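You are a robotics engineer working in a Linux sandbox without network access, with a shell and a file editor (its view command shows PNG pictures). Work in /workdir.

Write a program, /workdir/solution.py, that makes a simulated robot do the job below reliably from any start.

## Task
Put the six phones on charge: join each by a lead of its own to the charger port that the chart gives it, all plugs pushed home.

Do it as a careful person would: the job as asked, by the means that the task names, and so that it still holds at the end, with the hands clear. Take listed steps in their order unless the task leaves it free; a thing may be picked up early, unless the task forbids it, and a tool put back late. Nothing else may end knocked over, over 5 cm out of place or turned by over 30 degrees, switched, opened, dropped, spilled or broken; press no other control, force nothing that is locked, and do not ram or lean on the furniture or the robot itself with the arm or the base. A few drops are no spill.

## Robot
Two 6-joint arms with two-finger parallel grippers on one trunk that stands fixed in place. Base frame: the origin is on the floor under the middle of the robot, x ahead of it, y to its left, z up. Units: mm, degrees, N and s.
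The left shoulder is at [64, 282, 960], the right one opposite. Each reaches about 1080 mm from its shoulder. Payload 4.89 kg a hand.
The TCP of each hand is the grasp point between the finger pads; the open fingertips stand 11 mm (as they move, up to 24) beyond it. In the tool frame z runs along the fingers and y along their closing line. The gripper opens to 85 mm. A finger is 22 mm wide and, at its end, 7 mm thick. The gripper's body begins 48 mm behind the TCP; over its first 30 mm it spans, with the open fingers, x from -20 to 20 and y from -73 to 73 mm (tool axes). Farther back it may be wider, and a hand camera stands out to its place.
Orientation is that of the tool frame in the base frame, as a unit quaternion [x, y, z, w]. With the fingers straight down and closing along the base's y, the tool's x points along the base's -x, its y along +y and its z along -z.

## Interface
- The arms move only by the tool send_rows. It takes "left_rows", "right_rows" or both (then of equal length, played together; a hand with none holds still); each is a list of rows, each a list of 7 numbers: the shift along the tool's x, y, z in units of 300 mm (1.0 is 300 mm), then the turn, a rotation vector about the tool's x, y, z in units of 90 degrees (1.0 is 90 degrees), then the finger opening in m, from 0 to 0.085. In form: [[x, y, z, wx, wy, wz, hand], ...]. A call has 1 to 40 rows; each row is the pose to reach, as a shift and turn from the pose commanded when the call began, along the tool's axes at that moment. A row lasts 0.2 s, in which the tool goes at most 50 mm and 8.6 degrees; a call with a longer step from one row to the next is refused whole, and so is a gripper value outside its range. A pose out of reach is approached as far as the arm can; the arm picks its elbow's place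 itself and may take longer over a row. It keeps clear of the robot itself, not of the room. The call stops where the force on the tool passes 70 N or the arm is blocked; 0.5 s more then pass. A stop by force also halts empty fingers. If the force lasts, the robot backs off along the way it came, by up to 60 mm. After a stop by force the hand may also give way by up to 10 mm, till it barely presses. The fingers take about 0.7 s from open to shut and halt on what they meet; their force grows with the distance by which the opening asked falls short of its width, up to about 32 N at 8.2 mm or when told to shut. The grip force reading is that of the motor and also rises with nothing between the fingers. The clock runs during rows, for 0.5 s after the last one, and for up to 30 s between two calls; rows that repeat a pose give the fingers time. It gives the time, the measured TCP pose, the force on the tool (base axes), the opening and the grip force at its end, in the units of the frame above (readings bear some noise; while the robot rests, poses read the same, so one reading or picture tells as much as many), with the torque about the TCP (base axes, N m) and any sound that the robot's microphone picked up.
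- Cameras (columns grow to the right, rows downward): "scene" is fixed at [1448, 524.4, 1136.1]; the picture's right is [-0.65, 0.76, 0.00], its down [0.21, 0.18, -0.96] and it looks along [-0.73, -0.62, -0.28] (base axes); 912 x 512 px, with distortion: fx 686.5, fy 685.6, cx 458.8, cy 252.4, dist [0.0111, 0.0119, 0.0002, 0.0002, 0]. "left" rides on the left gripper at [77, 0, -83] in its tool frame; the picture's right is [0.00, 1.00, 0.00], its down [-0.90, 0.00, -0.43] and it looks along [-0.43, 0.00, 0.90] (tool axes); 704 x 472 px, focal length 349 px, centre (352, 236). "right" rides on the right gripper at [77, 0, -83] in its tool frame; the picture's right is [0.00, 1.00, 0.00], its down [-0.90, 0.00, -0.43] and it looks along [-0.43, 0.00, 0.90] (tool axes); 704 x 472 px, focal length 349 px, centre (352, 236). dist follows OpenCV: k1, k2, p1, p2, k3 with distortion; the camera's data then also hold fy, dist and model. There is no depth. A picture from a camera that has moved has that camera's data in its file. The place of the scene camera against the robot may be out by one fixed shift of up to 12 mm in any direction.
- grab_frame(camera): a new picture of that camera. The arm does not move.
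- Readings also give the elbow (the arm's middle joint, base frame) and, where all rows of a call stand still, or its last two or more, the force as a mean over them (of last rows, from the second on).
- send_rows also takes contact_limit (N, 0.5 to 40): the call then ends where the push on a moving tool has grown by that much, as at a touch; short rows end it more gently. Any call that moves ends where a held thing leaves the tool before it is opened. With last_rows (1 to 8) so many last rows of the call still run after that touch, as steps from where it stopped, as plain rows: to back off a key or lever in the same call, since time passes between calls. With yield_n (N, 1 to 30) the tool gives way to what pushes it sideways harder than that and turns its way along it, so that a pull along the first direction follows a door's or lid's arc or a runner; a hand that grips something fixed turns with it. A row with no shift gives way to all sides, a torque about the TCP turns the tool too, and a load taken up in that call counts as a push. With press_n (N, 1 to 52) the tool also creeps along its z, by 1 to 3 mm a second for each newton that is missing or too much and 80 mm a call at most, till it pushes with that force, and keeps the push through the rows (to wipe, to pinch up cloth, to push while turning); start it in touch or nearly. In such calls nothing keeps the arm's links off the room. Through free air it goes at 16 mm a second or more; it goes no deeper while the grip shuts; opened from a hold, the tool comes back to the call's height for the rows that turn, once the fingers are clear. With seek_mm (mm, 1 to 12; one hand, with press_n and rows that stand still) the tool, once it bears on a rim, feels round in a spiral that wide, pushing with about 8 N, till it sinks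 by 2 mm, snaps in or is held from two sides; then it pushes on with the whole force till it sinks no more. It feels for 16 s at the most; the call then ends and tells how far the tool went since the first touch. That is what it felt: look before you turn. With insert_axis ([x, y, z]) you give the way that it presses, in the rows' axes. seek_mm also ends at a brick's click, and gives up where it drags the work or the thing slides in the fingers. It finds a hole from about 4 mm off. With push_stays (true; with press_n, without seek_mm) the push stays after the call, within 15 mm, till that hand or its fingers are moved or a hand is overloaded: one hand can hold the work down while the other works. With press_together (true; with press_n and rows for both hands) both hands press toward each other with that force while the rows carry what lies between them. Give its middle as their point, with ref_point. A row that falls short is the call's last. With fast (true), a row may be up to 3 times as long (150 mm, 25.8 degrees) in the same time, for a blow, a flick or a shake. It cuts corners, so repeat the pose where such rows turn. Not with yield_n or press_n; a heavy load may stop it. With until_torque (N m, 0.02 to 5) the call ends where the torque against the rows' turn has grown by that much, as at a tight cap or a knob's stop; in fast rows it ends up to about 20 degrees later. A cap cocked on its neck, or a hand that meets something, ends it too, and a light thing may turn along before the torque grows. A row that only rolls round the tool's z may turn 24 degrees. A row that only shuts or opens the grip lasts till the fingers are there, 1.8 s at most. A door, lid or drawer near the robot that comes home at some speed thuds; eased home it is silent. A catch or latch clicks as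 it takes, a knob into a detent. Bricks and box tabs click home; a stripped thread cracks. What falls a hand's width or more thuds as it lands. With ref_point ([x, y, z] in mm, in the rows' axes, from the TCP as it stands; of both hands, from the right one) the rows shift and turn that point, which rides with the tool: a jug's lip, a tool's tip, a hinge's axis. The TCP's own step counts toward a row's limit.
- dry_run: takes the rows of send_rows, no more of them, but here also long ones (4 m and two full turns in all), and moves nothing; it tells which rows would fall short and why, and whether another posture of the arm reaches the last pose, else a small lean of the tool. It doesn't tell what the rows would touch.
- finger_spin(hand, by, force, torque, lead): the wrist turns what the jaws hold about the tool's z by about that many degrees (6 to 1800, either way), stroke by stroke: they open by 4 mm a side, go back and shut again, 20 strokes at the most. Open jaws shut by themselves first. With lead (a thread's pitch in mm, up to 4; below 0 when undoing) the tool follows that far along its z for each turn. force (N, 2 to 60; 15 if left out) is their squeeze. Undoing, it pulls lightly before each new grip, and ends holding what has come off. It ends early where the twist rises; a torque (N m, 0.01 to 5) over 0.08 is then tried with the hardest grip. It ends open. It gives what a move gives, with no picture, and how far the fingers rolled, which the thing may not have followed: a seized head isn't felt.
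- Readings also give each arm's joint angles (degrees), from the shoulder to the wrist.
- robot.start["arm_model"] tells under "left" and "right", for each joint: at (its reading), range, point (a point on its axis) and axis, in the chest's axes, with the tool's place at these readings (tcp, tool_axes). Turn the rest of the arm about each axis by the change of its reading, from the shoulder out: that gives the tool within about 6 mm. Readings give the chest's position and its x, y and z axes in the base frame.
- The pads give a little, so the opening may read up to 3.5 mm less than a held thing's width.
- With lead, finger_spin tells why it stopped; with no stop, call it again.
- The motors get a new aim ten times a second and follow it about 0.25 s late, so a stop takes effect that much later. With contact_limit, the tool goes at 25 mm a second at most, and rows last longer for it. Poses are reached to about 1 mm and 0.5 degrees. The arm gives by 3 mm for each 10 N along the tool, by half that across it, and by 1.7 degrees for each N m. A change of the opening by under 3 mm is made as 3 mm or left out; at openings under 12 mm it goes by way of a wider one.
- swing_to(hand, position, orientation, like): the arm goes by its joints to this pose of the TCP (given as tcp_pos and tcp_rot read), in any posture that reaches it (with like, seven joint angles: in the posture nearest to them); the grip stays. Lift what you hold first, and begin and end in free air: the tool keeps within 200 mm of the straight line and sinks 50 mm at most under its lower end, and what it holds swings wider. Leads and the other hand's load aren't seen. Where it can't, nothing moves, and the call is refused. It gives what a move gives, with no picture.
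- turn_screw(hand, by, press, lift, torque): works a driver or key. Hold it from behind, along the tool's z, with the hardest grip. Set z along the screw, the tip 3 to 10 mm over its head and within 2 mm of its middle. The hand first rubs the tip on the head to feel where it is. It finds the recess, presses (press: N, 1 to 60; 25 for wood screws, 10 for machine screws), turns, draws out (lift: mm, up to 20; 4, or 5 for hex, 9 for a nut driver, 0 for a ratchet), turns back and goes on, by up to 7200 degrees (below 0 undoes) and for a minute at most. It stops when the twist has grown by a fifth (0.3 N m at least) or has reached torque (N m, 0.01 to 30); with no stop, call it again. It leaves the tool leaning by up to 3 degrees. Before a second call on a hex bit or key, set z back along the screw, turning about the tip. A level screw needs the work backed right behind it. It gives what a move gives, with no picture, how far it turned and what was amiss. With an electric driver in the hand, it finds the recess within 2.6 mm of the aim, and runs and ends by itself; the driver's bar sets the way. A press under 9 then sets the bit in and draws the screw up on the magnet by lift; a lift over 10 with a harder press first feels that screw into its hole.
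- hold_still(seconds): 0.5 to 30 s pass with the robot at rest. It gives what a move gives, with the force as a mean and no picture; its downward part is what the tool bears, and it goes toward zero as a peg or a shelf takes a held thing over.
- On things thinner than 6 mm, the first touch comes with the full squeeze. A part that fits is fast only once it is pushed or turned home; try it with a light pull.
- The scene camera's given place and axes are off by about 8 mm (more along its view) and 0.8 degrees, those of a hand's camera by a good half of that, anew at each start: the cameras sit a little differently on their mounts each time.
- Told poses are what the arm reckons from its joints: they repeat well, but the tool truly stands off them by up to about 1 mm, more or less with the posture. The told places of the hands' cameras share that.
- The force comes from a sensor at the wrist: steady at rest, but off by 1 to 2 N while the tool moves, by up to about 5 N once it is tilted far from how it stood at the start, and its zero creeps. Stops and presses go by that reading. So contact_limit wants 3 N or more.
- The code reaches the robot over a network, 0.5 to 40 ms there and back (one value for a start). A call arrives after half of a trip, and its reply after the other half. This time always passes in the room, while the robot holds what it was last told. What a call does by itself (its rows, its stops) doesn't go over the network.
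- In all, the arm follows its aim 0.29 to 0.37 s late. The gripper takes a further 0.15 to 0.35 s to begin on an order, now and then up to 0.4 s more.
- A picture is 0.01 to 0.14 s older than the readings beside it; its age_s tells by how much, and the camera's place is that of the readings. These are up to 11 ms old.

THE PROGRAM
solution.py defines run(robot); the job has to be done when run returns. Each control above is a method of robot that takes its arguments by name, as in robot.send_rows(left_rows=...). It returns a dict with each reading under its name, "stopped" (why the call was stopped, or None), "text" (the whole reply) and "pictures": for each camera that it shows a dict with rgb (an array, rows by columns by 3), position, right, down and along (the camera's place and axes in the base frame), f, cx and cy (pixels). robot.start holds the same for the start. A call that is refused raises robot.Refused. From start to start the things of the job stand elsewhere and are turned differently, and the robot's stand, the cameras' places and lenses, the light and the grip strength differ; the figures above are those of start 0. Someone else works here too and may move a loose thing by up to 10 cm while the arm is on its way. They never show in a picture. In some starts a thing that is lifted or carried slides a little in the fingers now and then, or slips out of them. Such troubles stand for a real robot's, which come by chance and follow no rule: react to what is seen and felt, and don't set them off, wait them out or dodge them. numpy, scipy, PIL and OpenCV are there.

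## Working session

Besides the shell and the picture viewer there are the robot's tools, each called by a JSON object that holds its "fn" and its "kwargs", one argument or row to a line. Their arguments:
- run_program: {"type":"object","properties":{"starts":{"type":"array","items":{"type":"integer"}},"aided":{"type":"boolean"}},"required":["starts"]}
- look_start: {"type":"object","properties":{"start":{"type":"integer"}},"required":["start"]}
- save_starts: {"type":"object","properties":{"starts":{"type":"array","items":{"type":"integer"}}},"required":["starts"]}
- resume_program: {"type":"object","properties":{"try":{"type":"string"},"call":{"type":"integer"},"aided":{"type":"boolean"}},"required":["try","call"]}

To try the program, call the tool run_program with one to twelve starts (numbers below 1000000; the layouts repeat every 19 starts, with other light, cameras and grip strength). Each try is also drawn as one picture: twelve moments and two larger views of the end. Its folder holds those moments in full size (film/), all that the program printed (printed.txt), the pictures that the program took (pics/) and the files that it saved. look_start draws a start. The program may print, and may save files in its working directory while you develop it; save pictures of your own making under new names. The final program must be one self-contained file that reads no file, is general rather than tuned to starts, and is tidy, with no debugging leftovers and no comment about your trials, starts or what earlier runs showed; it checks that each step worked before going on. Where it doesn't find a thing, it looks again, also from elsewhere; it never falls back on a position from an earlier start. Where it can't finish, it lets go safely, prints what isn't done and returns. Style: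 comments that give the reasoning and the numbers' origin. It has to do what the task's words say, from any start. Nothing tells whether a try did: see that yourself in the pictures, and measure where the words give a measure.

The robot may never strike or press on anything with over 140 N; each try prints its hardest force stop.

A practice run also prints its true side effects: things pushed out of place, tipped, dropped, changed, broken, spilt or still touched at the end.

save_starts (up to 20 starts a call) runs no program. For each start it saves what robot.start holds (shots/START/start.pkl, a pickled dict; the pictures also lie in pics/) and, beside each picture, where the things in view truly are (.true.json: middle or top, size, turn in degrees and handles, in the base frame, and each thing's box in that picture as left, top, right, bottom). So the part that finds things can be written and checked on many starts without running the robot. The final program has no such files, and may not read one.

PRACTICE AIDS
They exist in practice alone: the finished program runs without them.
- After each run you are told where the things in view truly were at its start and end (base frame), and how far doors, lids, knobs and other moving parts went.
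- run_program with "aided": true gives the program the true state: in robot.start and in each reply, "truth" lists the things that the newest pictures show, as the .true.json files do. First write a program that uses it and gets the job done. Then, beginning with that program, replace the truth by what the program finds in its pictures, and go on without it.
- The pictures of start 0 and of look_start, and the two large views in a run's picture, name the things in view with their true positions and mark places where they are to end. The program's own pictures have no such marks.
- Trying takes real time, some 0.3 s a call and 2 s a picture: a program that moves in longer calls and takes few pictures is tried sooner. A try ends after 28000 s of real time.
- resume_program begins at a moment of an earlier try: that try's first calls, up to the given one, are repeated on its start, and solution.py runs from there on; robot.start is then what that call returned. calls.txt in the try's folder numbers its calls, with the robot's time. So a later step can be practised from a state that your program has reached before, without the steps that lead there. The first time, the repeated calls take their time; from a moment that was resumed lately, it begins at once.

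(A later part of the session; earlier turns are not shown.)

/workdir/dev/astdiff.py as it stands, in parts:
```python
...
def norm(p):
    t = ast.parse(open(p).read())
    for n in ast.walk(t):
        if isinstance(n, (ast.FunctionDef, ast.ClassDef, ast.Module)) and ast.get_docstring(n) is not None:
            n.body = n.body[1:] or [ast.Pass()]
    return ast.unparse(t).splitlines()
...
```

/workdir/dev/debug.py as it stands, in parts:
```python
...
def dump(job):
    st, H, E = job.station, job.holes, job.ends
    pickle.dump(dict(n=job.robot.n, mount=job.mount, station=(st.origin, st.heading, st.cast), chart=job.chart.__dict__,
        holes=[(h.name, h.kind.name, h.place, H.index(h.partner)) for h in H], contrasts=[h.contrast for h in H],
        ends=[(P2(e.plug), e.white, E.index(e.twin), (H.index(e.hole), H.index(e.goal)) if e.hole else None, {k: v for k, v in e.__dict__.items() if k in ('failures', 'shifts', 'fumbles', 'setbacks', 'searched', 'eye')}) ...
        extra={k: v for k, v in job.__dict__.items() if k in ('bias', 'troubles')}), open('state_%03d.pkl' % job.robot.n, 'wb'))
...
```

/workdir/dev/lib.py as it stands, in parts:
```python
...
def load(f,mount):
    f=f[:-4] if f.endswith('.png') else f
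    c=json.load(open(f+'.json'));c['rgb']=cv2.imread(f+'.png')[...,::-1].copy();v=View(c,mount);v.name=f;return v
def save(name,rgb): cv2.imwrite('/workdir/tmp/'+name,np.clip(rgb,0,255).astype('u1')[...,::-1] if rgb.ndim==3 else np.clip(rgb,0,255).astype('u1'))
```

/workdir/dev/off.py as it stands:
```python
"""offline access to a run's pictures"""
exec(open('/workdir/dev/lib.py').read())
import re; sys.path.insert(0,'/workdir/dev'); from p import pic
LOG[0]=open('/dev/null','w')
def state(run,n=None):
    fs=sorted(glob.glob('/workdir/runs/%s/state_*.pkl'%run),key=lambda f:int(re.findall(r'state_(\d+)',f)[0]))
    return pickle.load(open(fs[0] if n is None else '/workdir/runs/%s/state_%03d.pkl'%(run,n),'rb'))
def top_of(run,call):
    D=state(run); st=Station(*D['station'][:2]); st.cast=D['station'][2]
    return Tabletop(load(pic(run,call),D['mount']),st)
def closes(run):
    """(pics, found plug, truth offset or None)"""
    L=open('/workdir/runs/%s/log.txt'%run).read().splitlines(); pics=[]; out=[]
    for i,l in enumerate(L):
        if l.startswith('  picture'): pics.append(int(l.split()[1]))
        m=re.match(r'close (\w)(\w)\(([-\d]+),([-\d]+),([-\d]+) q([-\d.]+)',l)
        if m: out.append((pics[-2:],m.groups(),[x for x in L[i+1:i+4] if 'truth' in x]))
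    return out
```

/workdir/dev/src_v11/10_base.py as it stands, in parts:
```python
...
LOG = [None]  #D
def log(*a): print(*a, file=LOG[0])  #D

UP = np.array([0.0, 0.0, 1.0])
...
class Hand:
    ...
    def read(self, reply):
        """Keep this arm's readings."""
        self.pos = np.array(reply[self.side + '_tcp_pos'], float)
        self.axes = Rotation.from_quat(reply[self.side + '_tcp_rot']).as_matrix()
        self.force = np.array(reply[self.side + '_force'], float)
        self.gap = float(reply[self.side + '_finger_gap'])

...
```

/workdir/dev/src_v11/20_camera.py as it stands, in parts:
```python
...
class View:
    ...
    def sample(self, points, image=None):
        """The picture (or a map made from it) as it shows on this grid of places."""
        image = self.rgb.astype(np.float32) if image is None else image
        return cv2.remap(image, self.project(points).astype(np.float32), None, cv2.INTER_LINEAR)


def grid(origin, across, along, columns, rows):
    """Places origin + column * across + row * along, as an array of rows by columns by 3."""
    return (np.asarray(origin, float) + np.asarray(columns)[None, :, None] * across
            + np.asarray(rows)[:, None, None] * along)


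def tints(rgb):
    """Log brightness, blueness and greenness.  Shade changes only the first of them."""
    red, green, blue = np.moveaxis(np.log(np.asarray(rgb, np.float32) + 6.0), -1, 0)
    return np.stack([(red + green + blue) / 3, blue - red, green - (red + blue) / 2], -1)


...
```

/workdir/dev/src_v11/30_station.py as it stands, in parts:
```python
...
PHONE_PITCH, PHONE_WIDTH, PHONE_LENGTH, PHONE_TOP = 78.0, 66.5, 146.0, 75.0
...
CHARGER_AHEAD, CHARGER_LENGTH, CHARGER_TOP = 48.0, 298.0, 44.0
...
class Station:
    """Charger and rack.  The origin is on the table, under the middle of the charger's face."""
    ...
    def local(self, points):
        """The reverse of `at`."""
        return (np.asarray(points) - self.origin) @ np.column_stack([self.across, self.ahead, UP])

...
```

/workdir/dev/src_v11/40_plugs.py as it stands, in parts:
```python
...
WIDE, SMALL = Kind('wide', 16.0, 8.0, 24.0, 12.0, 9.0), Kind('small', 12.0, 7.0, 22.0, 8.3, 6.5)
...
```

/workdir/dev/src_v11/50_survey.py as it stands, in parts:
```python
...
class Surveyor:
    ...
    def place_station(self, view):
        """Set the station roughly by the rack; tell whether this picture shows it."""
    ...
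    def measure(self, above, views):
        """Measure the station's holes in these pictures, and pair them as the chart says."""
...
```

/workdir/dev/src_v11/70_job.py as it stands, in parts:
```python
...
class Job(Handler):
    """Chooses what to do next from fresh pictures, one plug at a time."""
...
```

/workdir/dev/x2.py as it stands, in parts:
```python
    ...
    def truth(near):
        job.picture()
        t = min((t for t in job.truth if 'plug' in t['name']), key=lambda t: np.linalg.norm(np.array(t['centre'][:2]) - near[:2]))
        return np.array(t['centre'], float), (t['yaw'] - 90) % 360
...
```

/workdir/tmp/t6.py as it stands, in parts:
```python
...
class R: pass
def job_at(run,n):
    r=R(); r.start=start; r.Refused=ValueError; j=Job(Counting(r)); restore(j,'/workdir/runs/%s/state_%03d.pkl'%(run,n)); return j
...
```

```bash
cd /workdir; ls runs/042_start3002/ runs/042_start3002/film; ls runs/042_start3002/pics | tail -20; tail -60 runs/042_start3002/calls.txt | tr '\n' ';'; cat dev/p.py
```

```text
runs/042_start3002/:
calls.txt
film
film.png
pics
printed.txt
solution.py

runs/042_start3002/film:
00_0s.png
01_41s.png
02_84s.png
03_127s.png
04_184s.png
05_262s.png
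06_414s.png
07_576s.png
08_752s.png
09_882s.png
10_1033s.png
11_1183s.png
596_right.json
596_right.png
598_right.json
598_right.png
600_right.json
600_right.png
620_right.json
620_right.png
622_right.json
622_right.png
624_right.json
624_right.png
626_right.json
626_right.png
628_right.json
628_right.png
630_right.json
630_right.png
632_right.json
632_right.png
517 1076.2 s send_rows;518 1077.7 s send_rows;519 1079.0 s send_rows;520 1080.5 s send_rows;521 1082.8 s send_rows;522 1082.8 s grab_frame;523 1088.9 s send_rows;524 1088.9 s grab_frame;525 1090.6 s send_rows;526 1090.6 s grab_frame;527 1092.8 s send_rows;528 1095.5 s send_rows;529 1097.0 s send_rows;530 1098.7 s send_rows;531 1100.0 s send_rows;532 1104.6 s send_rows;533 1106.9 s send_rows;534 1109.0 s send_rows;535 1111.7 s send_rows;536 1113.0 s send_rows;537 1114.3 s send_rows;538 1115.8 s send_rows;539 1118.1 s send_rows;540 1118.2 s grab_frame;541 1124.1 s send_rows;542 1124.1 s grab_frame;543 1125.8 s send_rows;544 1125.8 s grab_frame;545 1131.0 s send_rows;546 1136.5 s send_rows;547 1139.4 s send_rows;548 1140.7 s send_rows;549 1142.2 s send_rows;550 1143.5 s send_rows;551 1144.4 s send_rows;552 1145.7 s send_rows;553 1147.0 s send_rows;554 1151.3 s send_rows;555 1155.6 s send_rows;556 1160.3 s send_rows;557 1162.4 s send_rows;558 1165.1 s send_rows;559 1166.6 s send_rows;560 1167.9 s send_rows;561 1169.2 s send_rows;562 1170.9 s send_rows;563 1170.9 s grab_frame;564 1172.2 s send_rows;565 1172.3 s grab_frame;566 1173.6 s send_rows;567 1173.6 s grab_frame;568 1174.9 s send_rows;569 1175.0 s grab_frame;570 1176.3 s send_rows;571 1176.3 s grab_frame;572 1177.6 s send_rows;573 1177.6 s grab_frame;574 1178.9 s send_rows;575 1179.0 s grab_frame;576 1182.6 s send_rows;"""montage by call number: p.py RUN n n .. [RUN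 n ..] [-c -s --crop -g]"""
import sys,glob,re,argparse; sys.path.insert(0,'/workdir/dev')
def pic(run,call):
    run='/workdir/runs/'+run
    grabs=[int(l.split()[1]) for l in open(run+'/log.txt') if l.startswith('  picture')]
    files=sorted(glob.glob(run+'/pics/*_right.png'),key=lambda f:int(f.split('/')[-1].split('_')[0]))
    return files[len(files)-len(grabs)+grabs.index(call)]
if __name__=='__main__':
    from mont import mont
    a=argparse.ArgumentParser();a.add_argument('items',nargs='+');a.add_argument('-c',type=int,default=3);a.add_argument('-s',type=float,default=.6);a.add_argument('--crop',type=int,nargs=4);a.add_argument('-g',type=float,default=1);a=a.parse_args()
    files=[]
    for i in a.items:
        if i.isdigit(): files.append(pic(run,int(i)))
        elif i.endswith('.png'): files.append(i)
        else: run=i
    mont(files,'/workdir/tmp/m.png',a.c,a.s,a.crop,a.g)
```

View /workdir/runs/042_start3002/film.png

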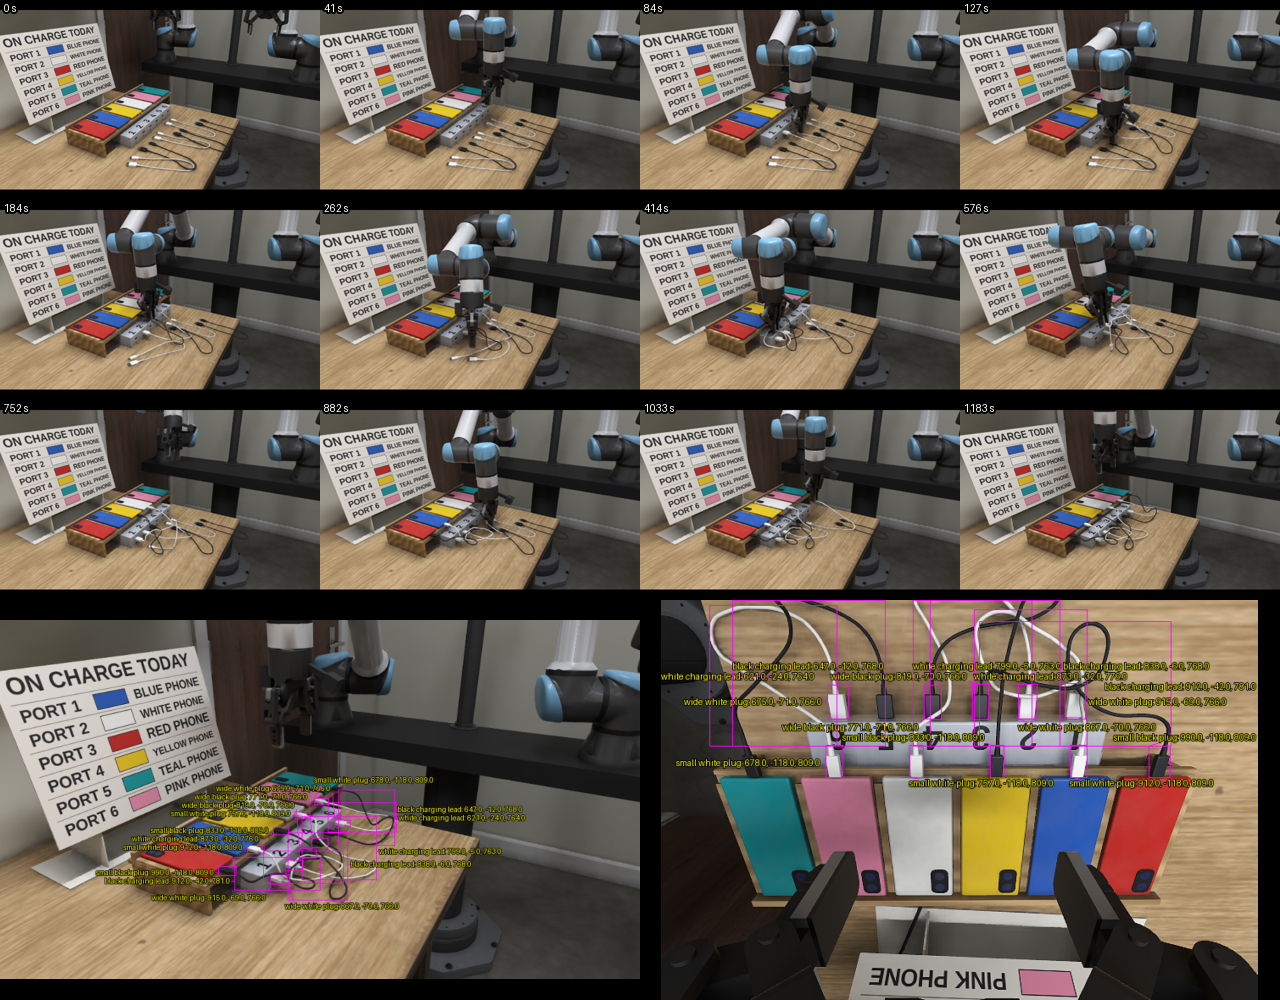

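```bash
cd /workdir && python - <<'E'
import cv2,numpy as np
ims=[]
for n in (628,630,632):
    im=cv2.imread('runs/042_start3002/pics/%d_right.png'%n)
    ims.append(cv2.resize(im[0:260,100:620],None,fx=2.6,fy=2.6,interpolation=cv2.INTER_CUBIC))
cv2.imwrite('tmp/m.png',np.vstack(ims[1:]))
E
```

```text
(no output)
```

View /workdir/tmp/m.png

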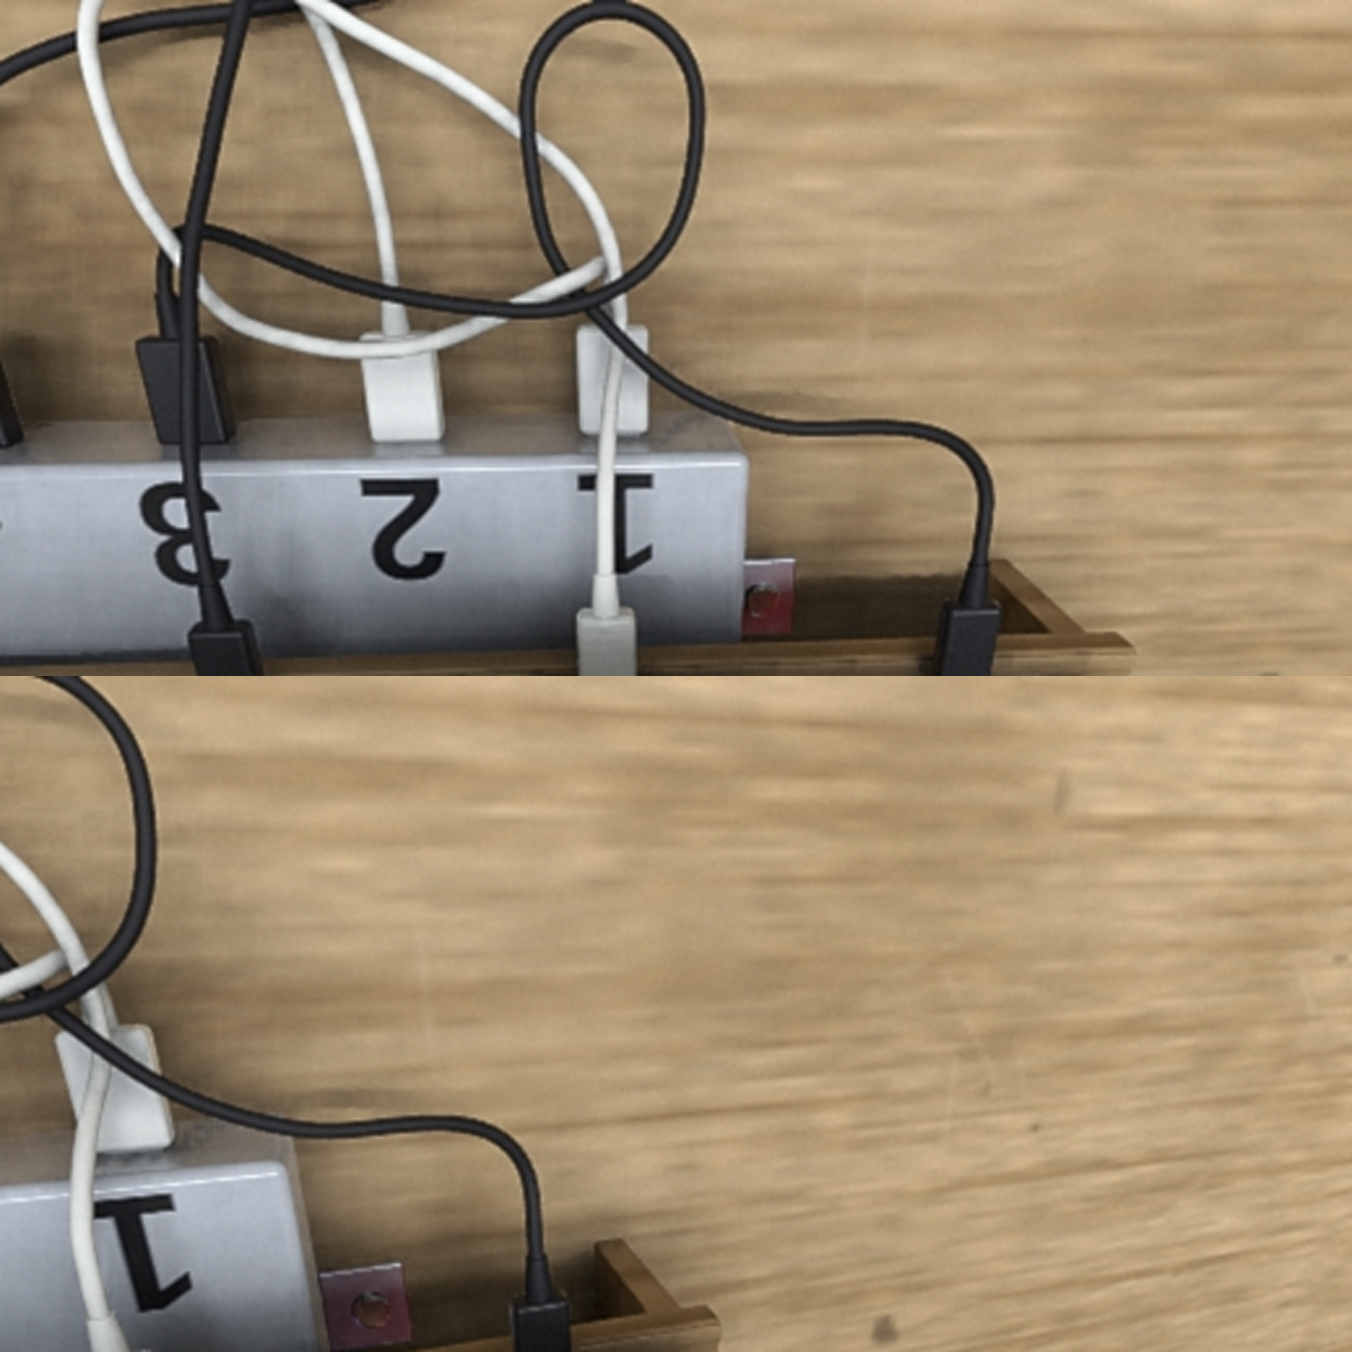

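```bash
cd /workdir && python - <<'E'
import pickle,glob,collections,numpy as np
C=collections.Counter(); odd=[]
for f in sorted(glob.glob('runs/0[34]*/truth.pkl')):
    T=[]
    with open(f,'rb') as h:
        try:
            while True: T.append(pickle.load(h))
        except EOFError: pass
    prev={}
    for n,tr in T:
        for t in tr:
            if 'plug' not in t['name']: continue
            c=np.array(t['centre'])
            if t['name'].startswith('wide') and abs(c[2]-766)<2.5 and min(abs(c[0]-x) for x in range(675,916,48))<2.5:
                d=(c[1]+25)%50-25+21   # 0 for -71
                if abs(d)<4 and c[1]<-60:
                    key=('w',round(c[0]/48)); C['wide',round(d,1)]+=1
                    if d>1.2 and prev.get(key)!=d: odd.append((f.split('/')[1],n,c,t['yaw'],t['tilt']))
                    prev[key]=d
            if t['name'].startswith('small') and abs(c[2]-809)<2.5 and min(abs(c[0]-x) for x in range(599,990,78))<4:
                d=(c[1]+25)%50-25+18
                if abs(d)<4 and c[1]<-100:
                    key=('s',round(c[0]/78)); C['small',round(d,1)]+=1
                    if d>0.9 and prev.get(key)!=d: odd.append((f.split('/')[1],n,c,t['yaw'],t['tilt']))
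                    prev[key]=d
print(sorted(C.items())); 
for o in odd[:60]: print(o)
print(tr[1])
E
```

```text
[(('small', np.float64(0.0)), 12129), (('small', np.float64(1.0)), 412), (('small', np.float64(3.0)), 1), (('wide', np.float64(0.0)), 9392), (('wide', np.float64(1.0)), 2871), (('wide', np.float64(2.0)), 326), (('wide', np.float64(3.0)), 84)]
('034_start46', 135, array([ 757., -117.,  810.]), 179.0, 86)
('034_start66', 241, array([ 913., -117.,  809.]), 174.0, 89)
('035_start111', 238, array([ 911., -117.,  808.]), 180.0, 95)
('035_start151', 506, array([ 758., -117.,  807.]), 174.0, 99)
('037_start200', 395, array([ 911., -117.,  808.]), -174.0, 94)
('037_start200', 395, array([865., -69., 766.]), -169.0, 89)
('037_start200', 417, array([ 910., -115.,  809.]), -172.0, 92)
('037_start200', 431, array([ 911., -117.,  810.]), -173.0, 86)
('037_start205', 348, array([ 909., -117.,  807.]), -166.0, 98)
('037_start205', 383, array([865., -69., 766.]), -172.0, 91)
('037_start207', 269, array([915., -69., 767.]), -178.0, 86)
('037_start207', 332, array([915., -68., 766.]), -180.0, 90)
('039_start8', 414, array([868., -69., 767.]), 175.0, 85)
('039_start8', 653, array([867., -68., 765.]), 180.0, 96)
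{'name': 'wide white plug', 'centre': [915.0, -71.0, 766.0], 'size': [16.0, 8.0, 33.0], 'yaw': 0.0, 'tilt': 90, 'foot_top_z': [762.0, 770.0]}
```

```bash
cd /workdir && cat > dev/hist.py <<'E'
"""hist.py RUN x z: truth history of the plug near (x, z)"""
import pickle,sys,numpy as np
def truths(run):
    T=[]
    with open('/workdir/runs/%s/truth.pkl'%run,'rb') as h:
        try:
            while True: T.append(pickle.load(h))
        except EOFError: pass
    return T
if __name__=='__main__':
    prev=None
    for n,tr in truths(sys.argv[1]):
        for t in tr:
            c=t['centre']
            if 'plug' in t['name'] and abs(c[0]-float(sys.argv[2]))<5 and abs(c[2]-float(sys.argv[3]))<5 and c[1]<-55:
                k=(c,abs(t['yaw']),t['tilt'])
                if k!=prev: print(n,k)
                prev=k
    print('last',n)
E
python dev/hist.py 037_start207 915 766; grep -n -E "^inspect port 1|TROUBLE|SEATED|pop|^-- state" runs/037_start207/log.txt | cut -c1-150 | sed -n 8,40p; python dev/hist.py 039_start8 867 766;  grep -n -E "^inspect port 2|SEATED port 2|pop" runs/039_start8/log.txt | cut -c1-190
```

```text
185 ([915.0, -56.0, 766.0], 180.0, 91)
191 ([915.0, -71.0, 766.0], 180.0, 91)
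207 ([915.0, -71.0, 766.0], 180.0, 90)
222 ([915.0, -70.0, 767.0], 178.0, 85)
252 ([915.0, -70.0, 767.0], 178.0, 86)
269 ([915.0, -69.0, 767.0], 178.0, 86)
286 ([914.0, -69.0, 765.0], 178.0, 94)
303 ([913.0, -66.0, 766.0], 173.0, 91)
332 ([915.0, -68.0, 766.0], 180.0, 90)
362 ([915.0, -58.0, 767.0], 180.0, 83)
376 ([915.0, -71.0, 766.0], 180.0, 89)
397 ([915.0, -70.0, 766.0], 180.0, 90)
last 593
183:-- state 105
223:SEATED port 3 (0, 0) off [-0.6  0.5  0.1] F [ 1.5 -0.8 -0.1]
226:-- state 132
251:-- state 147
276:-- state 162
316:SEATED port 1 (0, 0) off [-0.5 -0.7 -0.2] F [-0.1  1.9  0.1]
319:-- state 189
346:-- state 205
369:TROUBLE something lies beside the small plug
371:-- state 220
394:TROUBLE something lies beside the small plug
396:-- state 235
422:-- state 250
446:TROUBLE the fingers closed to 0.0 mm on the small plug
449:-- state 267
476:-- state 283
501:TROUBLE the fingers closed to 0.0 mm on the small plug
504:-- state 301
520:    r 9 aim [914.6 -43.5 788.7] at [914.6 -43.4 789. ] F [-0.5  0.1 -0.2] gap 16.0 t 626.3  ['heard: pop']
553:TROUBLE the wide plug has slid back between the fingers
560:-- state 339
612:SEATED port 1 (-3, 0) off [-0.3  1.7 -1.1] F [-1.8  2.7 -0.4]
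615:-- state 374
653:SEATED phone 5 in the rack (0, 0) off [-0.5  0.7 -0.6] F [-1.1  2.5 -0.9]
656:-- state 401
669:    r 9 aim [827.7 -84.6 820. ] at [827.5 -85.2 819.4] F [ 0.6  0.1 -1.8] gap 13.6 t 842.9  ['heard: pop']
679:SEATED phone 6 in the rack (0, 0) off [-0.6 -0.4  0.1] F [-0.4  3.2 -2.9]
682:-- state 419
716:SEATED port 4 (0, 0) off [-0.6 -1.  -0.5] F [ 0.8 -1.4 -0.7]
719:-- state 442
753:SEATED phone 4 in the rack (0, 0) off [-1.   0.5 -0.1] F [-0.5 -1.2  0.1]
756:-- state 465
790:SEATED port 5 (0, 0) off [-0.5 -0.  -0.1] F [ 1.1 -3.4 -0.9]
94 ([867.0, -58.0, 766.0], 180.0, 90)
100 ([867.0, -71.0, 766.0], 180.0, 90)
179 ([867.0, -70.0, 766.0], 179.0, 91)
195 ([867.0, -70.0, 766.0], 180.0, 88)
225 ([867.0, -70.0, 766.0], 179.0, 89)
237 ([867.0, -70.0, 767.0], 180.0, 85)
252 ([867.0, -70.0, 767.0], 180.0, 86)
312 ([867.0, -70.0, 767.0], 180.0, 87)
331 ([868.0, -70.0, 766.0], 177.0, 90)
347 ([866.0, -70.0, 767.0], 177.0, 87)
362 ([866.0, -70.0, 767.0], 178.0, 88)
374 ([866.0, -70.0, 766.0], 177.0, 88)
386 ([866.0, -70.0, 766.0], 177.0, 89)
402 ([866.0, -70.0, 766.0], 177.0, 90)
414 ([868.0, -69.0, 767.0], 175.0, 85)
432 ([868.0, -69.0, 767.0], 175.0, 86)
437 ([868.0, -69.0, 767.0], 175.0, 87)
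460 ([868.0, -69.0, 767.0], 176.0, 87)
511 ([868.0, -69.0, 767.0], 176.0, 88)
585 ([868.0, -69.0, 766.0], 176.0, 88)
648 ([868.0, -69.0, 766.0], 176.0, 89)
653 ([867.0, -68.0, 765.0], 180.0, 96)
663 ([865.0, -68.0, 766.0], 170.0, 88)
716 ([865.0, -68.0, 766.0], 170.0, 89)
736 ([865.0, -68.0, 766.0], 171.0, 89)
780 ([865.0, -68.0, 766.0], 172.0, 89)
803 ([865.0, -68.0, 766.0], 172.0, 90)
987 ([867.0, -71.0, 766.0], 180.0, 90)
last 1001
164:SEATED port 2 (0, 0) off [-0.2 -0.4 -0.3] F [-0.6  0.9 -1. ]
773:    r 9 aim [818.9 -41.3 787.3] at [819.2 -41.7 787.3] F [ 0.4 -1.8 -0.5] gap 16.0 t 904.6  ['heard: pop']
1227:    r 9 aim [912.  -90.4 831. ] at [911.9 -90.  831.2] F [ 0.5 -0.9 -0.5] gap 12.0 t 1452.9  ['heard: pop']
1297:    r 9 aim [827.2 -84.3 820.9] at [826.9 -84.4 820.8] F [ 0.9 -0.8 -2.4] gap 13.6 t 1557.4  ['heard: pop']
1510:    r 9 aim [722.9 -41.5 787.7] at [722.7 -41.2 787.3] F [ 0.6 -2.3 -0.9] gap 16.0 t 1784.4  ['heard: pop']
1597:inspect port 2 ww(865,-65,99 q0.71 z765.5 t0.0) 2.50 [(-172.0, 90)]
1613:    r 9 aim [864.4 -41.1 788.2] at [864.4 -41.1 788.4] F [ 0.1 -2.5 -0.9] gap 16.0 t 1890.1  ['heard: pop']
1623:SEATED port 2 (0, 0) off [-0.3 -2.7  0.2] F [1.5 1.5 0.2]
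1642:inspect port 2 ww(867,-65,89 q0.83 z765.5 t0.0) 0.28 [(-180.0, 90)]
```

```bash
cd /workdir; cat dev/lib.py; cat > tmp/t18.py <<'E'
"""collect inspection pictures -> tmp/insp.pkl"""
exec(open('/workdir/tmp/t6.py').read().split("if __name__")[0])
from hist import truths as all_truths
from multiprocessing import Pool
LOG[0]=open('/dev/null','w')
def one(run):
    out=[]
    files=sorted(glob.glob('/workdir/runs/%s/pics/*_right.png'%run),key=lambda f:int(f.split('/')[-1].split('_')[0]))
    if os.path.exists('/workdir/runs/%s/log.txt'%run):
        L=open('/workdir/runs/%s/log.txt'%run).read().splitlines(); pics=[]; T=all_truths(run)
        states=[int(l.split()[2]) for l in L if l.startswith('-- state')]
        if not states: return []
        j=job_at(run,states[-1])
        for i,l in enumerate(L):
            if l.startswith('  picture'): pics.append(int(l.split()[1]))
            if l.startswith('inspect') and not L[i-1].startswith('inspect'):
                tr=[t for n,ts in T if n in pics[-7:] for t in ts if 'plug' in t['name']]
                out.append(dict(run=run,files=[pic(run,c) for c in pics[-7:]],mount=j.mount.copy(),station=(j.station.origin,j.station.heading),holes=[(h.kind.name,h.place) for h in j.holes],truth=tr))
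    else:
        files=[f for f in files if not f.endswith('000_right.png')]
        r=R(); r.start=start; r.Refused=ValueError; j=Job(r); j.feel_height=lambda:None
        vs=[load(f,j.mount) for f in files[:8]]; j.place_station(vs[0]); j.look_around=lambda s:[vs[2]]
        j.measure(vs[0],vs[1:])
        out.append(dict(run=run,files=files[-7:],mount=j.mount.copy(),station=(j.station.origin,j.station.heading),holes=[(h.kind.name,h.place) for h in j.holes],truth=[]))
    return out
import os
runs=sorted(os.path.basename(d) for d in glob.glob('/workdir/runs/0[34]*') if os.path.basename(d)[:3] in sys.argv[1:])
cv2.setNumThreads(1)
with Pool(4) as p: D=sum(p.map(one,runs),[])
pickle.dump(D,open('/workdir/tmp/insp.pkl','wb')); print(len(D),[d['run'] for d in D])
E
time python tmp/t18.py 037 038 039 041 042; ls runs/042_start3002/pics | head -4
```

```text
import glob,json,os,sys
exec(''.join(open(f).read() for f in sorted(glob.glob('/workdir/src/*.py'))))
def load(f,mount):
    f=f[:-4] if f.endswith('.png') else f
    c=json.load(open(f+'.json'));c['rgb']=cv2.imread(f+'.png')[...,::-1].copy();v=View(c,mount);v.name=f;return v
def save(name,rgb): cv2.imwrite('/workdir/tmp/'+name,np.clip(rgb,0,255).astype('u1')[...,::-1] if rgb.ndim==3 else np.clip(rgb,0,255).astype('u1'))
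44 ['037_start190', '037_start193', '037_start193', '037_start198', '037_start202', '037_start206', '037_start207', '038_start210', '038_start211', '038_start212', '038_start213', '038_start214', '038_start215', '038_start218', '038_start219', '038_start219', '038_start219', '038_start220', '038_start221', '038_start223', '038_start224', '038_start224', '039_start16', '039_start5', '039_start5', '039_start5', '039_start8', '039_start8', '041_start236', '041_start238', '041_start245', '041_start247', '042_start3000', '042_start3001', '042_start3002', '042_start3003', '042_start3004', '042_start3005', '042_start3006', '042_start3007', '042_start3008', '042_start3009', '042_start3010', '042_start3011']
000_left.json
000_left.png
000_right.json
000_right.png
real	0m24.029s
user	0m44.505s
sys	0m2.003s
```

```bash
cd /workdir && cat > tmp/t19.py <<'E'
"""rectified crops of seated plugs"""
exec(open('/workdir/tmp/t6.py').read().split("if __name__")[0])
D=pickle.load(open('/workdir/tmp/insp.pkl','rb'))
def items(d):
    st=Station(*d['station']); views=[load(f,d['mount']) for f in d['files']]
    for name,place in sorted(d['holes'],key=lambda h:(h[0],h[1][0])):
        kind=WIDE if name=='wide' else SMALL
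        vs=sorted(views,key=lambda v:abs(st.local(v.pos)[0]-st.local(place)[0]))
        tr=[t for t in d['truth'] if np.linalg.norm(np.array(t['centre'])-place-7*st.ahead)<7]
        out=tr and ((tr[-1]['centre'][1]+25)%50-25+(21 if kind is WIDE else 18))
        yield st,kind,place,vs,(out,tr[-1]['yaw'],tr[-1]['tilt']) if tr else None
if __name__=='__main__':
    rows=[]
    for i in map(int,sys.argv[1:]):
        row=[]
        for st,kind,place,vs,t in items(D[i]):
            g=grid(place+kind.height/2*UP,st.across,st.ahead,np.arange(-14,14,.25),np.arange(40,-20,-.25))
            im=np.ascontiguousarray(vs[0].sample(g).clip(0,255).astype(np.uint8))
            for b in (0,kind.length): cv2.line(im,(0,int((40-b)*4)),(12,int((40-b)*4)),(255,0,0),1)
            row.append(im)
        rows.append(np.hstack(row)); print(D[i]['run'])
    save('m.png',np.vstack(rows))
E
python tmp/t19.py 34 26 12 40 3
```

```text
042_start3002
039_start8
038_start215
042_start3008
037_start198
```

View /workdir/tmp/m.png

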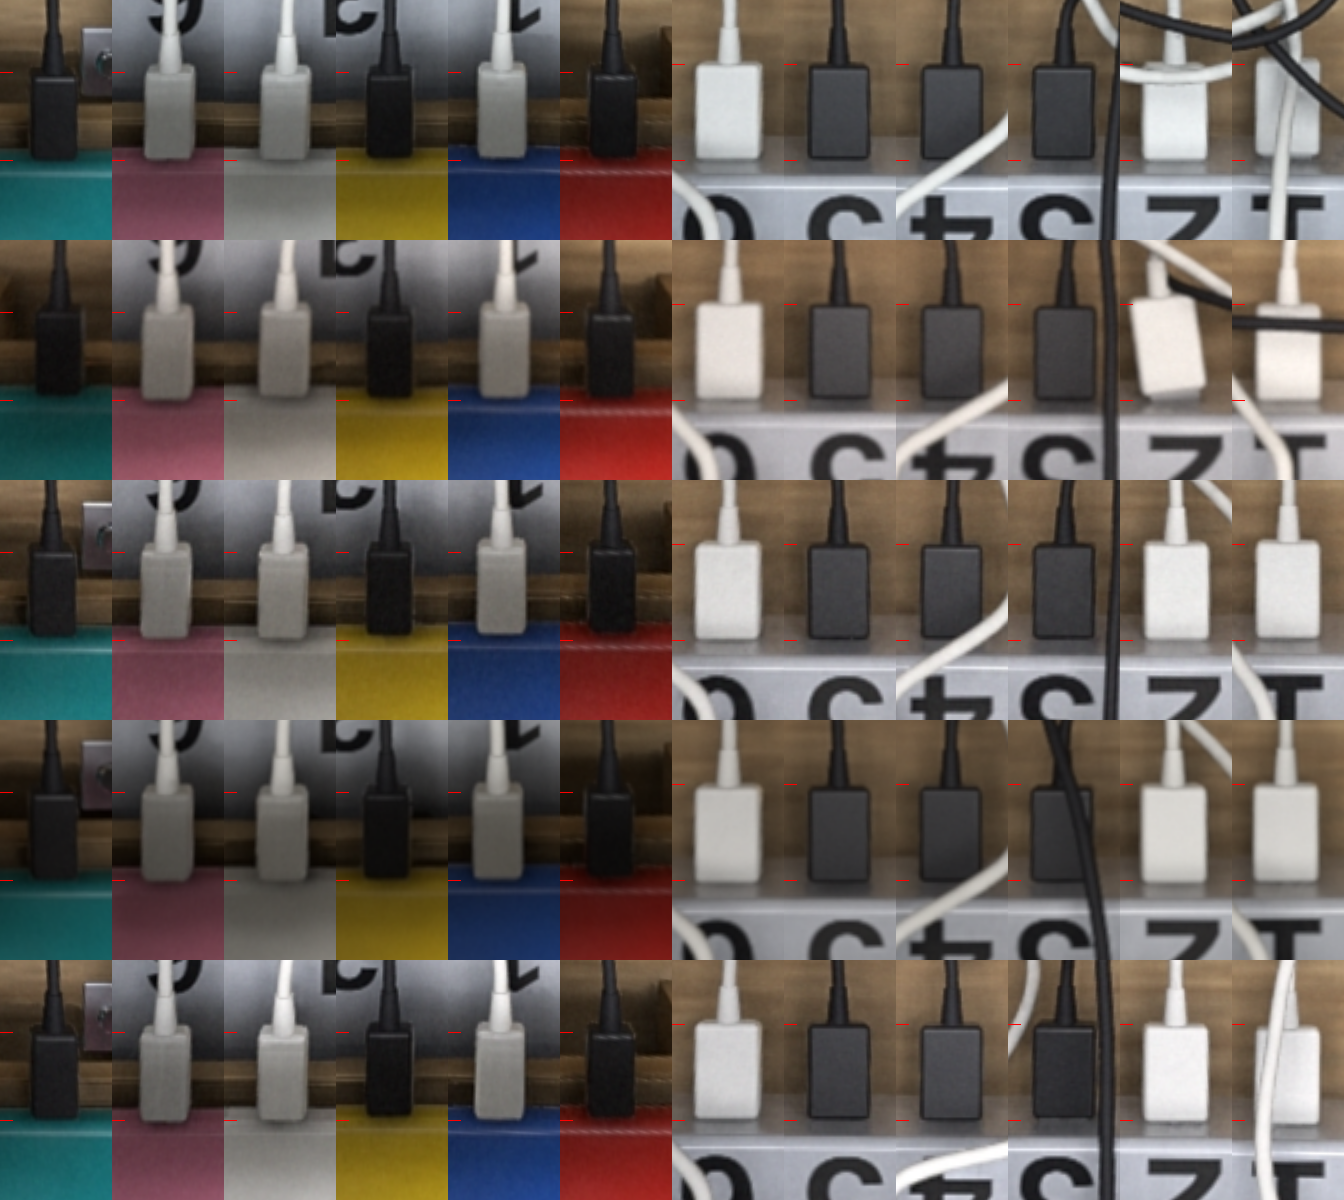

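```bash
cd /workdir && cat > tmp/t20.py <<'E'
exec(open('/workdir/tmp/t19.py').read().split("if __name__=='__main__':\n    rows")[0])
shifts=np.arange(-2.5,4.51,.1)
def edge(view,tint,st,origin,columns,back,sh=shifts):
    rows=back+np.arange(sh[0]-.5,sh[-1]+.55,.1)
    s=view.sample(grid(origin,st.across,st.ahead,columns,rows),tint)
    return np.median(np.linalg.norm(s[10:]-s[:-10],axis=2),1)[:len(sh)]
res=[]
for d in D:
    for k,(st,kind,place,vs,t) in enumerate(items(d)):
        for v in vs[:3]:
            if not hasattr(v,'tint'): v.tint=np.ascontiguousarray(tints(v.rgb))
        top=place+kind.height/2*UP; w=kind.width/2
        cols=np.arange(-w+2,w-1.9,.5); sides=cols[abs(cols)>3]
        f=np.array([edge(v,v.tint,st,top,cols,0) for v in vs[:3]])
        r=np.array([edge(v,v.tint,st,top,sides,kind.length) for v in vs[:3]])
        res.append(dict(run=d['run'],k=k,kind=kind.name,t=t,f=f,r=r))
pickle.dump(res,open('/workdir/tmp/edges.pkl','wb'))
for name in 'fr':
    A=np.array([shifts[x[name].sum(0).argmax()] for x in res]).reshape(-1,12)
    print(name,'mean',A.mean(0).round(2),'\n  sd',(A.std(0)*10).round(1))
    B=A-np.repeat(np.median(A.reshape(-1,6),1),6).reshape(-1,12)
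    print('  rel mean',(np.median(B,0)*10).round(1),'\n  mad sd',(np.median(abs(B-np.median(B,0)),0)*14.8).round(1))
F=np.array([shifts[x['f'].sum(0).argmax()] for x in res]).reshape(-1,12)
for i,d in enumerate(D): print(d['run'][4:].ljust(10),' '.join('%4.1f%s'%(F[i,k],'?' if not res[12*i+k]['t'] else ' .:!#'[int(res[12*i+k]['t'][0])]) for k in range(12)))
E
python tmp/t20.py
```

```text
f mean [ 0.8  0.1  0.6  1.   0.3  0.7  0.2 -0.2  0.1 -0.1  0.4  0.4] 
  sd [7.2 5.6 6.9 6.  7.5 8.8 4.9 7.7 6.6 7.6 7.2 7. ]
  rel mean [ 1.3 -4.   0.   3.5 -2.3  1.5  0.5 -1.8 -1.3 -1.   1.5  2.3] 
  mad sd [5.2 2.6 2.2 3.  2.6 2.2 2.2 2.6 1.5 2.2 2.2 4.1]
r mean [-0.2  0.5  0.2 -0.   1.5 -0.4  0.2 -0.8 -0.8 -0.3  0.4  0.5] 
  sd [ 7.5 10.4 10.2 12.5 13.4  8.1  4.9  6.6  5.7  8.   7.3  7.5]
  rel mean [-1.5  1.5  0.8 -2.8 16.8 -3.8  2.3 -8.8 -9.  -1.   3.3  5.3] 
  mad sd [ 5.9  6.7  4.4  5.6 15.2  4.8  4.1  7.   4.4  5.9  5.6  6.3]
start190    1.5?  0.4   0.9   1.6   0.8   1.0   0.5   0.1?  0.1   0.8.  0.9.  0.8 
start193    1.1?  0.6   1.5   2.1   1.8   2.5   0.9   0.6?  0.8   0.8.  1.2.  1.3 
start193    1.1?  0.4   1.6   2.3   2.1   2.5   0.8   0.6?  0.7   1.0.  1.1   1.3 
start198    0.5? -0.3   0.3   1.2   0.4   0.7   0.6   0.0? -0.1   0.1. -0.2. -0.6 
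start202    0.0?  0.4   0.5   0.7   1.0   0.5   0.3  -0.2?  0.0   0.1   1.1.  0.9 
start206    0.9?  0.3   0.6   1.1   0.4   1.1  -0.1  -0.2?  0.0   0.1   0.5   0.7 
start207    1.6?  0.2   0.8   1.4   0.2  -0.1   0.3   0.0? -0.1   0.5  -0.1.  0.3.
start210    0.0? -0.9  -0.4  -0.5  -1.1  -0.5  -0.1  -0.7? -0.7  -0.9. -0.7. -0.6.
start211    0.3? -0.5  -0.5  -0.4  -0.9  -0.9   0.1  -0.4? -0.7  -0.7  -0.5. -0.5 
start212    0.7? -0.1   0.4   0.5   0.4   0.6   0.7   0.1? -0.1  -0.3  -0.1. -0.2 
start213   -0.6? -1.4  -1.3  -0.6  -1.7  -1.0  -0.2  -0.9? -1.0  -1.4  -1.3  -1.5 
start214    1.9?  0.1   0.3   0.9   0.2   0.8  -0.2  -0.5? -0.3  -0.1   0.5.  0.7 
start215    1.0?  0.8   0.6   1.7   1.3   1.8   0.6   0.1?  0.2   0.2   0.4   0.8.
start218    0.7? -0.4   0.2   0.7  -0.4   0.2   0.1  -0.2? -0.2  -0.3   0.0.  0.0 
start219    0.8?  0.7   1.2   1.2   0.8   1.1   0.8. -2.5?  2.4.  0.5   0.9.  1.1.
start219    0.7?  0.8   1.0   1.3   0.8   1.4   0.9. -2.5?  1.0. -2.5   1.1.  1.1.
start219    0.6?  0.7   1.0   1.4   0.8   1.2   0.9. -2.5?  1.2. -2.5   0.9   1.0.
start220    1.8?  0.3   0.8   0.9   0.7   0.5  -0.1   1.4?  0.2   0.6   1.3.  1.5 
start221    2.6?  1.2   1.5   1.9   1.1   1.7   0.7   0.3?  0.6   1.0   1.4.  1.6.
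start223    1.7?  0.7   0.9   0.8   0.1   0.7   0.5   0.3?  0.3   0.0   0.3.  0.2 
start224    0.4?  0.5   0.7   1.1   0.3   0.9   0.7   0.3?  0.0   0.0   0.2   0.0 
start224    0.4?  0.5   0.6   1.1   0.1   0.8   0.8   0.3?  0.1  -0.1   0.1   0.0 
start16     1.1?  1.0   1.1   1.6   1.0   1.1  -0.7   0.2? -1.0  -0.3   0.1   0.2 
start5      0.6?  0.1   1.7   1.6   0.2   1.1   0.5   0.2?  1.2   0.3   0.8   0.9 
start5      0.5?  0.2   1.7   1.2   0.3   1.1   0.6   0.3?  1.5   0.3   1.0   0.8 
start5      0.8?  0.3   1.6   0.9  -0.3   0.6   0.6   1.3?  0.3   1.3   0.6   0.5 
start8      1.3?  0.2   1.1   1.1   0.3   1.0   0.4   0.0?  0.1  -0.2.  2.7!  0.0 
start8      1.4?  0.3   1.3   1.2   0.9   1.0   0.4   0.1?  0.1   0.0.  0.2   0.0 
start236   -1.1? -1.9  -1.5   1.5  -1.7  -1.2  -1.5  -0.7? -0.7  -1.2  -1.1. -1.2 
start238    1.1?  0.1   0.4   0.9   1.1   1.6   0.5   0.0?  0.2   0.2   0.7.  0.8 
start245    0.0? -0.2  -0.1   0.0  -0.1  -0.7   0.0  -0.2? -0.3   0.1  -0.3   0.0 
start247    1.1? -0.5  -0.1   0.3  -0.3  -0.1  -0.5  -0.7? -0.7  -0.6  -0.1.  0.0 
start3000   1.7?  0.2?  0.8?  0.7?  0.2?  0.0?  0.2?  0.0?  0.1?  0.4?  0.3?  0.8?
start3001   2.2?  0.3?  0.7?  1.0?  0.3?  0.7?  0.1? -0.1?  0.1?  0.3?  1.1?  1.1?
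start3002   0.3?  0.1?  0.6?  0.8?  0.4?  0.7?  0.4? -0.2?  0.1?  0.0?  0.5?  1.0?
start3003   1.5?  0.2?  0.5?  0.7?  0.6?  1.3?  0.3? -0.1? -0.1?  0.1?  0.5?  0.5?
start3004   0.6? -0.1?  0.0?  0.8? -0.1?  0.4? -0.1? -0.4? -0.7? -0.7? -0.4? -0.3?
start3005   0.2?  0.0?  0.1?  0.9?  0.2? -1.9? -0.3? -0.6? -0.4? -0.3? -0.1?  0.0?
start3006   0.7?  0.6?  0.5?  0.2? -0.1?  0.4?  0.0? -0.3? -0.6? -0.4?  0.0? -0.1?
start3007   0.4?  0.2?  0.5?  0.7? -0.2?  0.3?  0.1? -0.2? -0.1? -0.2?  0.1?  0.2?
start3008   0.2? -0.1? -0.1?  0.8?  0.1?  0.5? -0.4? -0.6? -0.6? -0.5? -0.3? -0.2?
start3009   0.5?  0.1?  0.4?  1.3?  0.7?  1.5? -0.5? -0.6? -0.2?  0.1?  1.0?  1.3?
start3010   1.9?  0.3?  0.9?  1.2?  1.1?  1.3?  0.2?  0.1?  0.4?  0.7?  1.2?  1.4?
start3011   0.3?  0.2?  0.9?  0.9?  0.3?  0.8?  0.0?  0.0? -0.1?  0.1?  0.5?  0.6?
```

```bash
cd /workdir && cat > tmp/t21.py <<'E'
exec(open('/workdir/tmp/t19.py').read().split("if __name__=='__main__':\n    rows")[0])
rows=[]
for i in map(int,sys.argv[1:]):
    row=[]
    for st,kind,place,vs,t in items(D[i]):
        h=CHARGER_TOP if kind is WIDE else PHONE_TOP
        o=np.append(place[:2],st.table+h)
        g=grid(o,st.across,st.ahead,np.arange(-22,22,.4),np.arange(20,-12,-.15))
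        im=np.ascontiguousarray((255*(vs[0].sample(g)/255)**.75).clip(0,255).astype(np.uint8))
        cv2.line(im,(0,133),(12,133),(255,0,0),1)
        row.append(im)
    rows.append(np.hstack(row)); print(D[i]['run'])
save('m.png',np.vstack(rows))
E
python tmp/t21.py 34 14 28 40 23 17
```

```text
042_start3002
038_start219
041_start236
042_start3008
039_start5
038_start220
```

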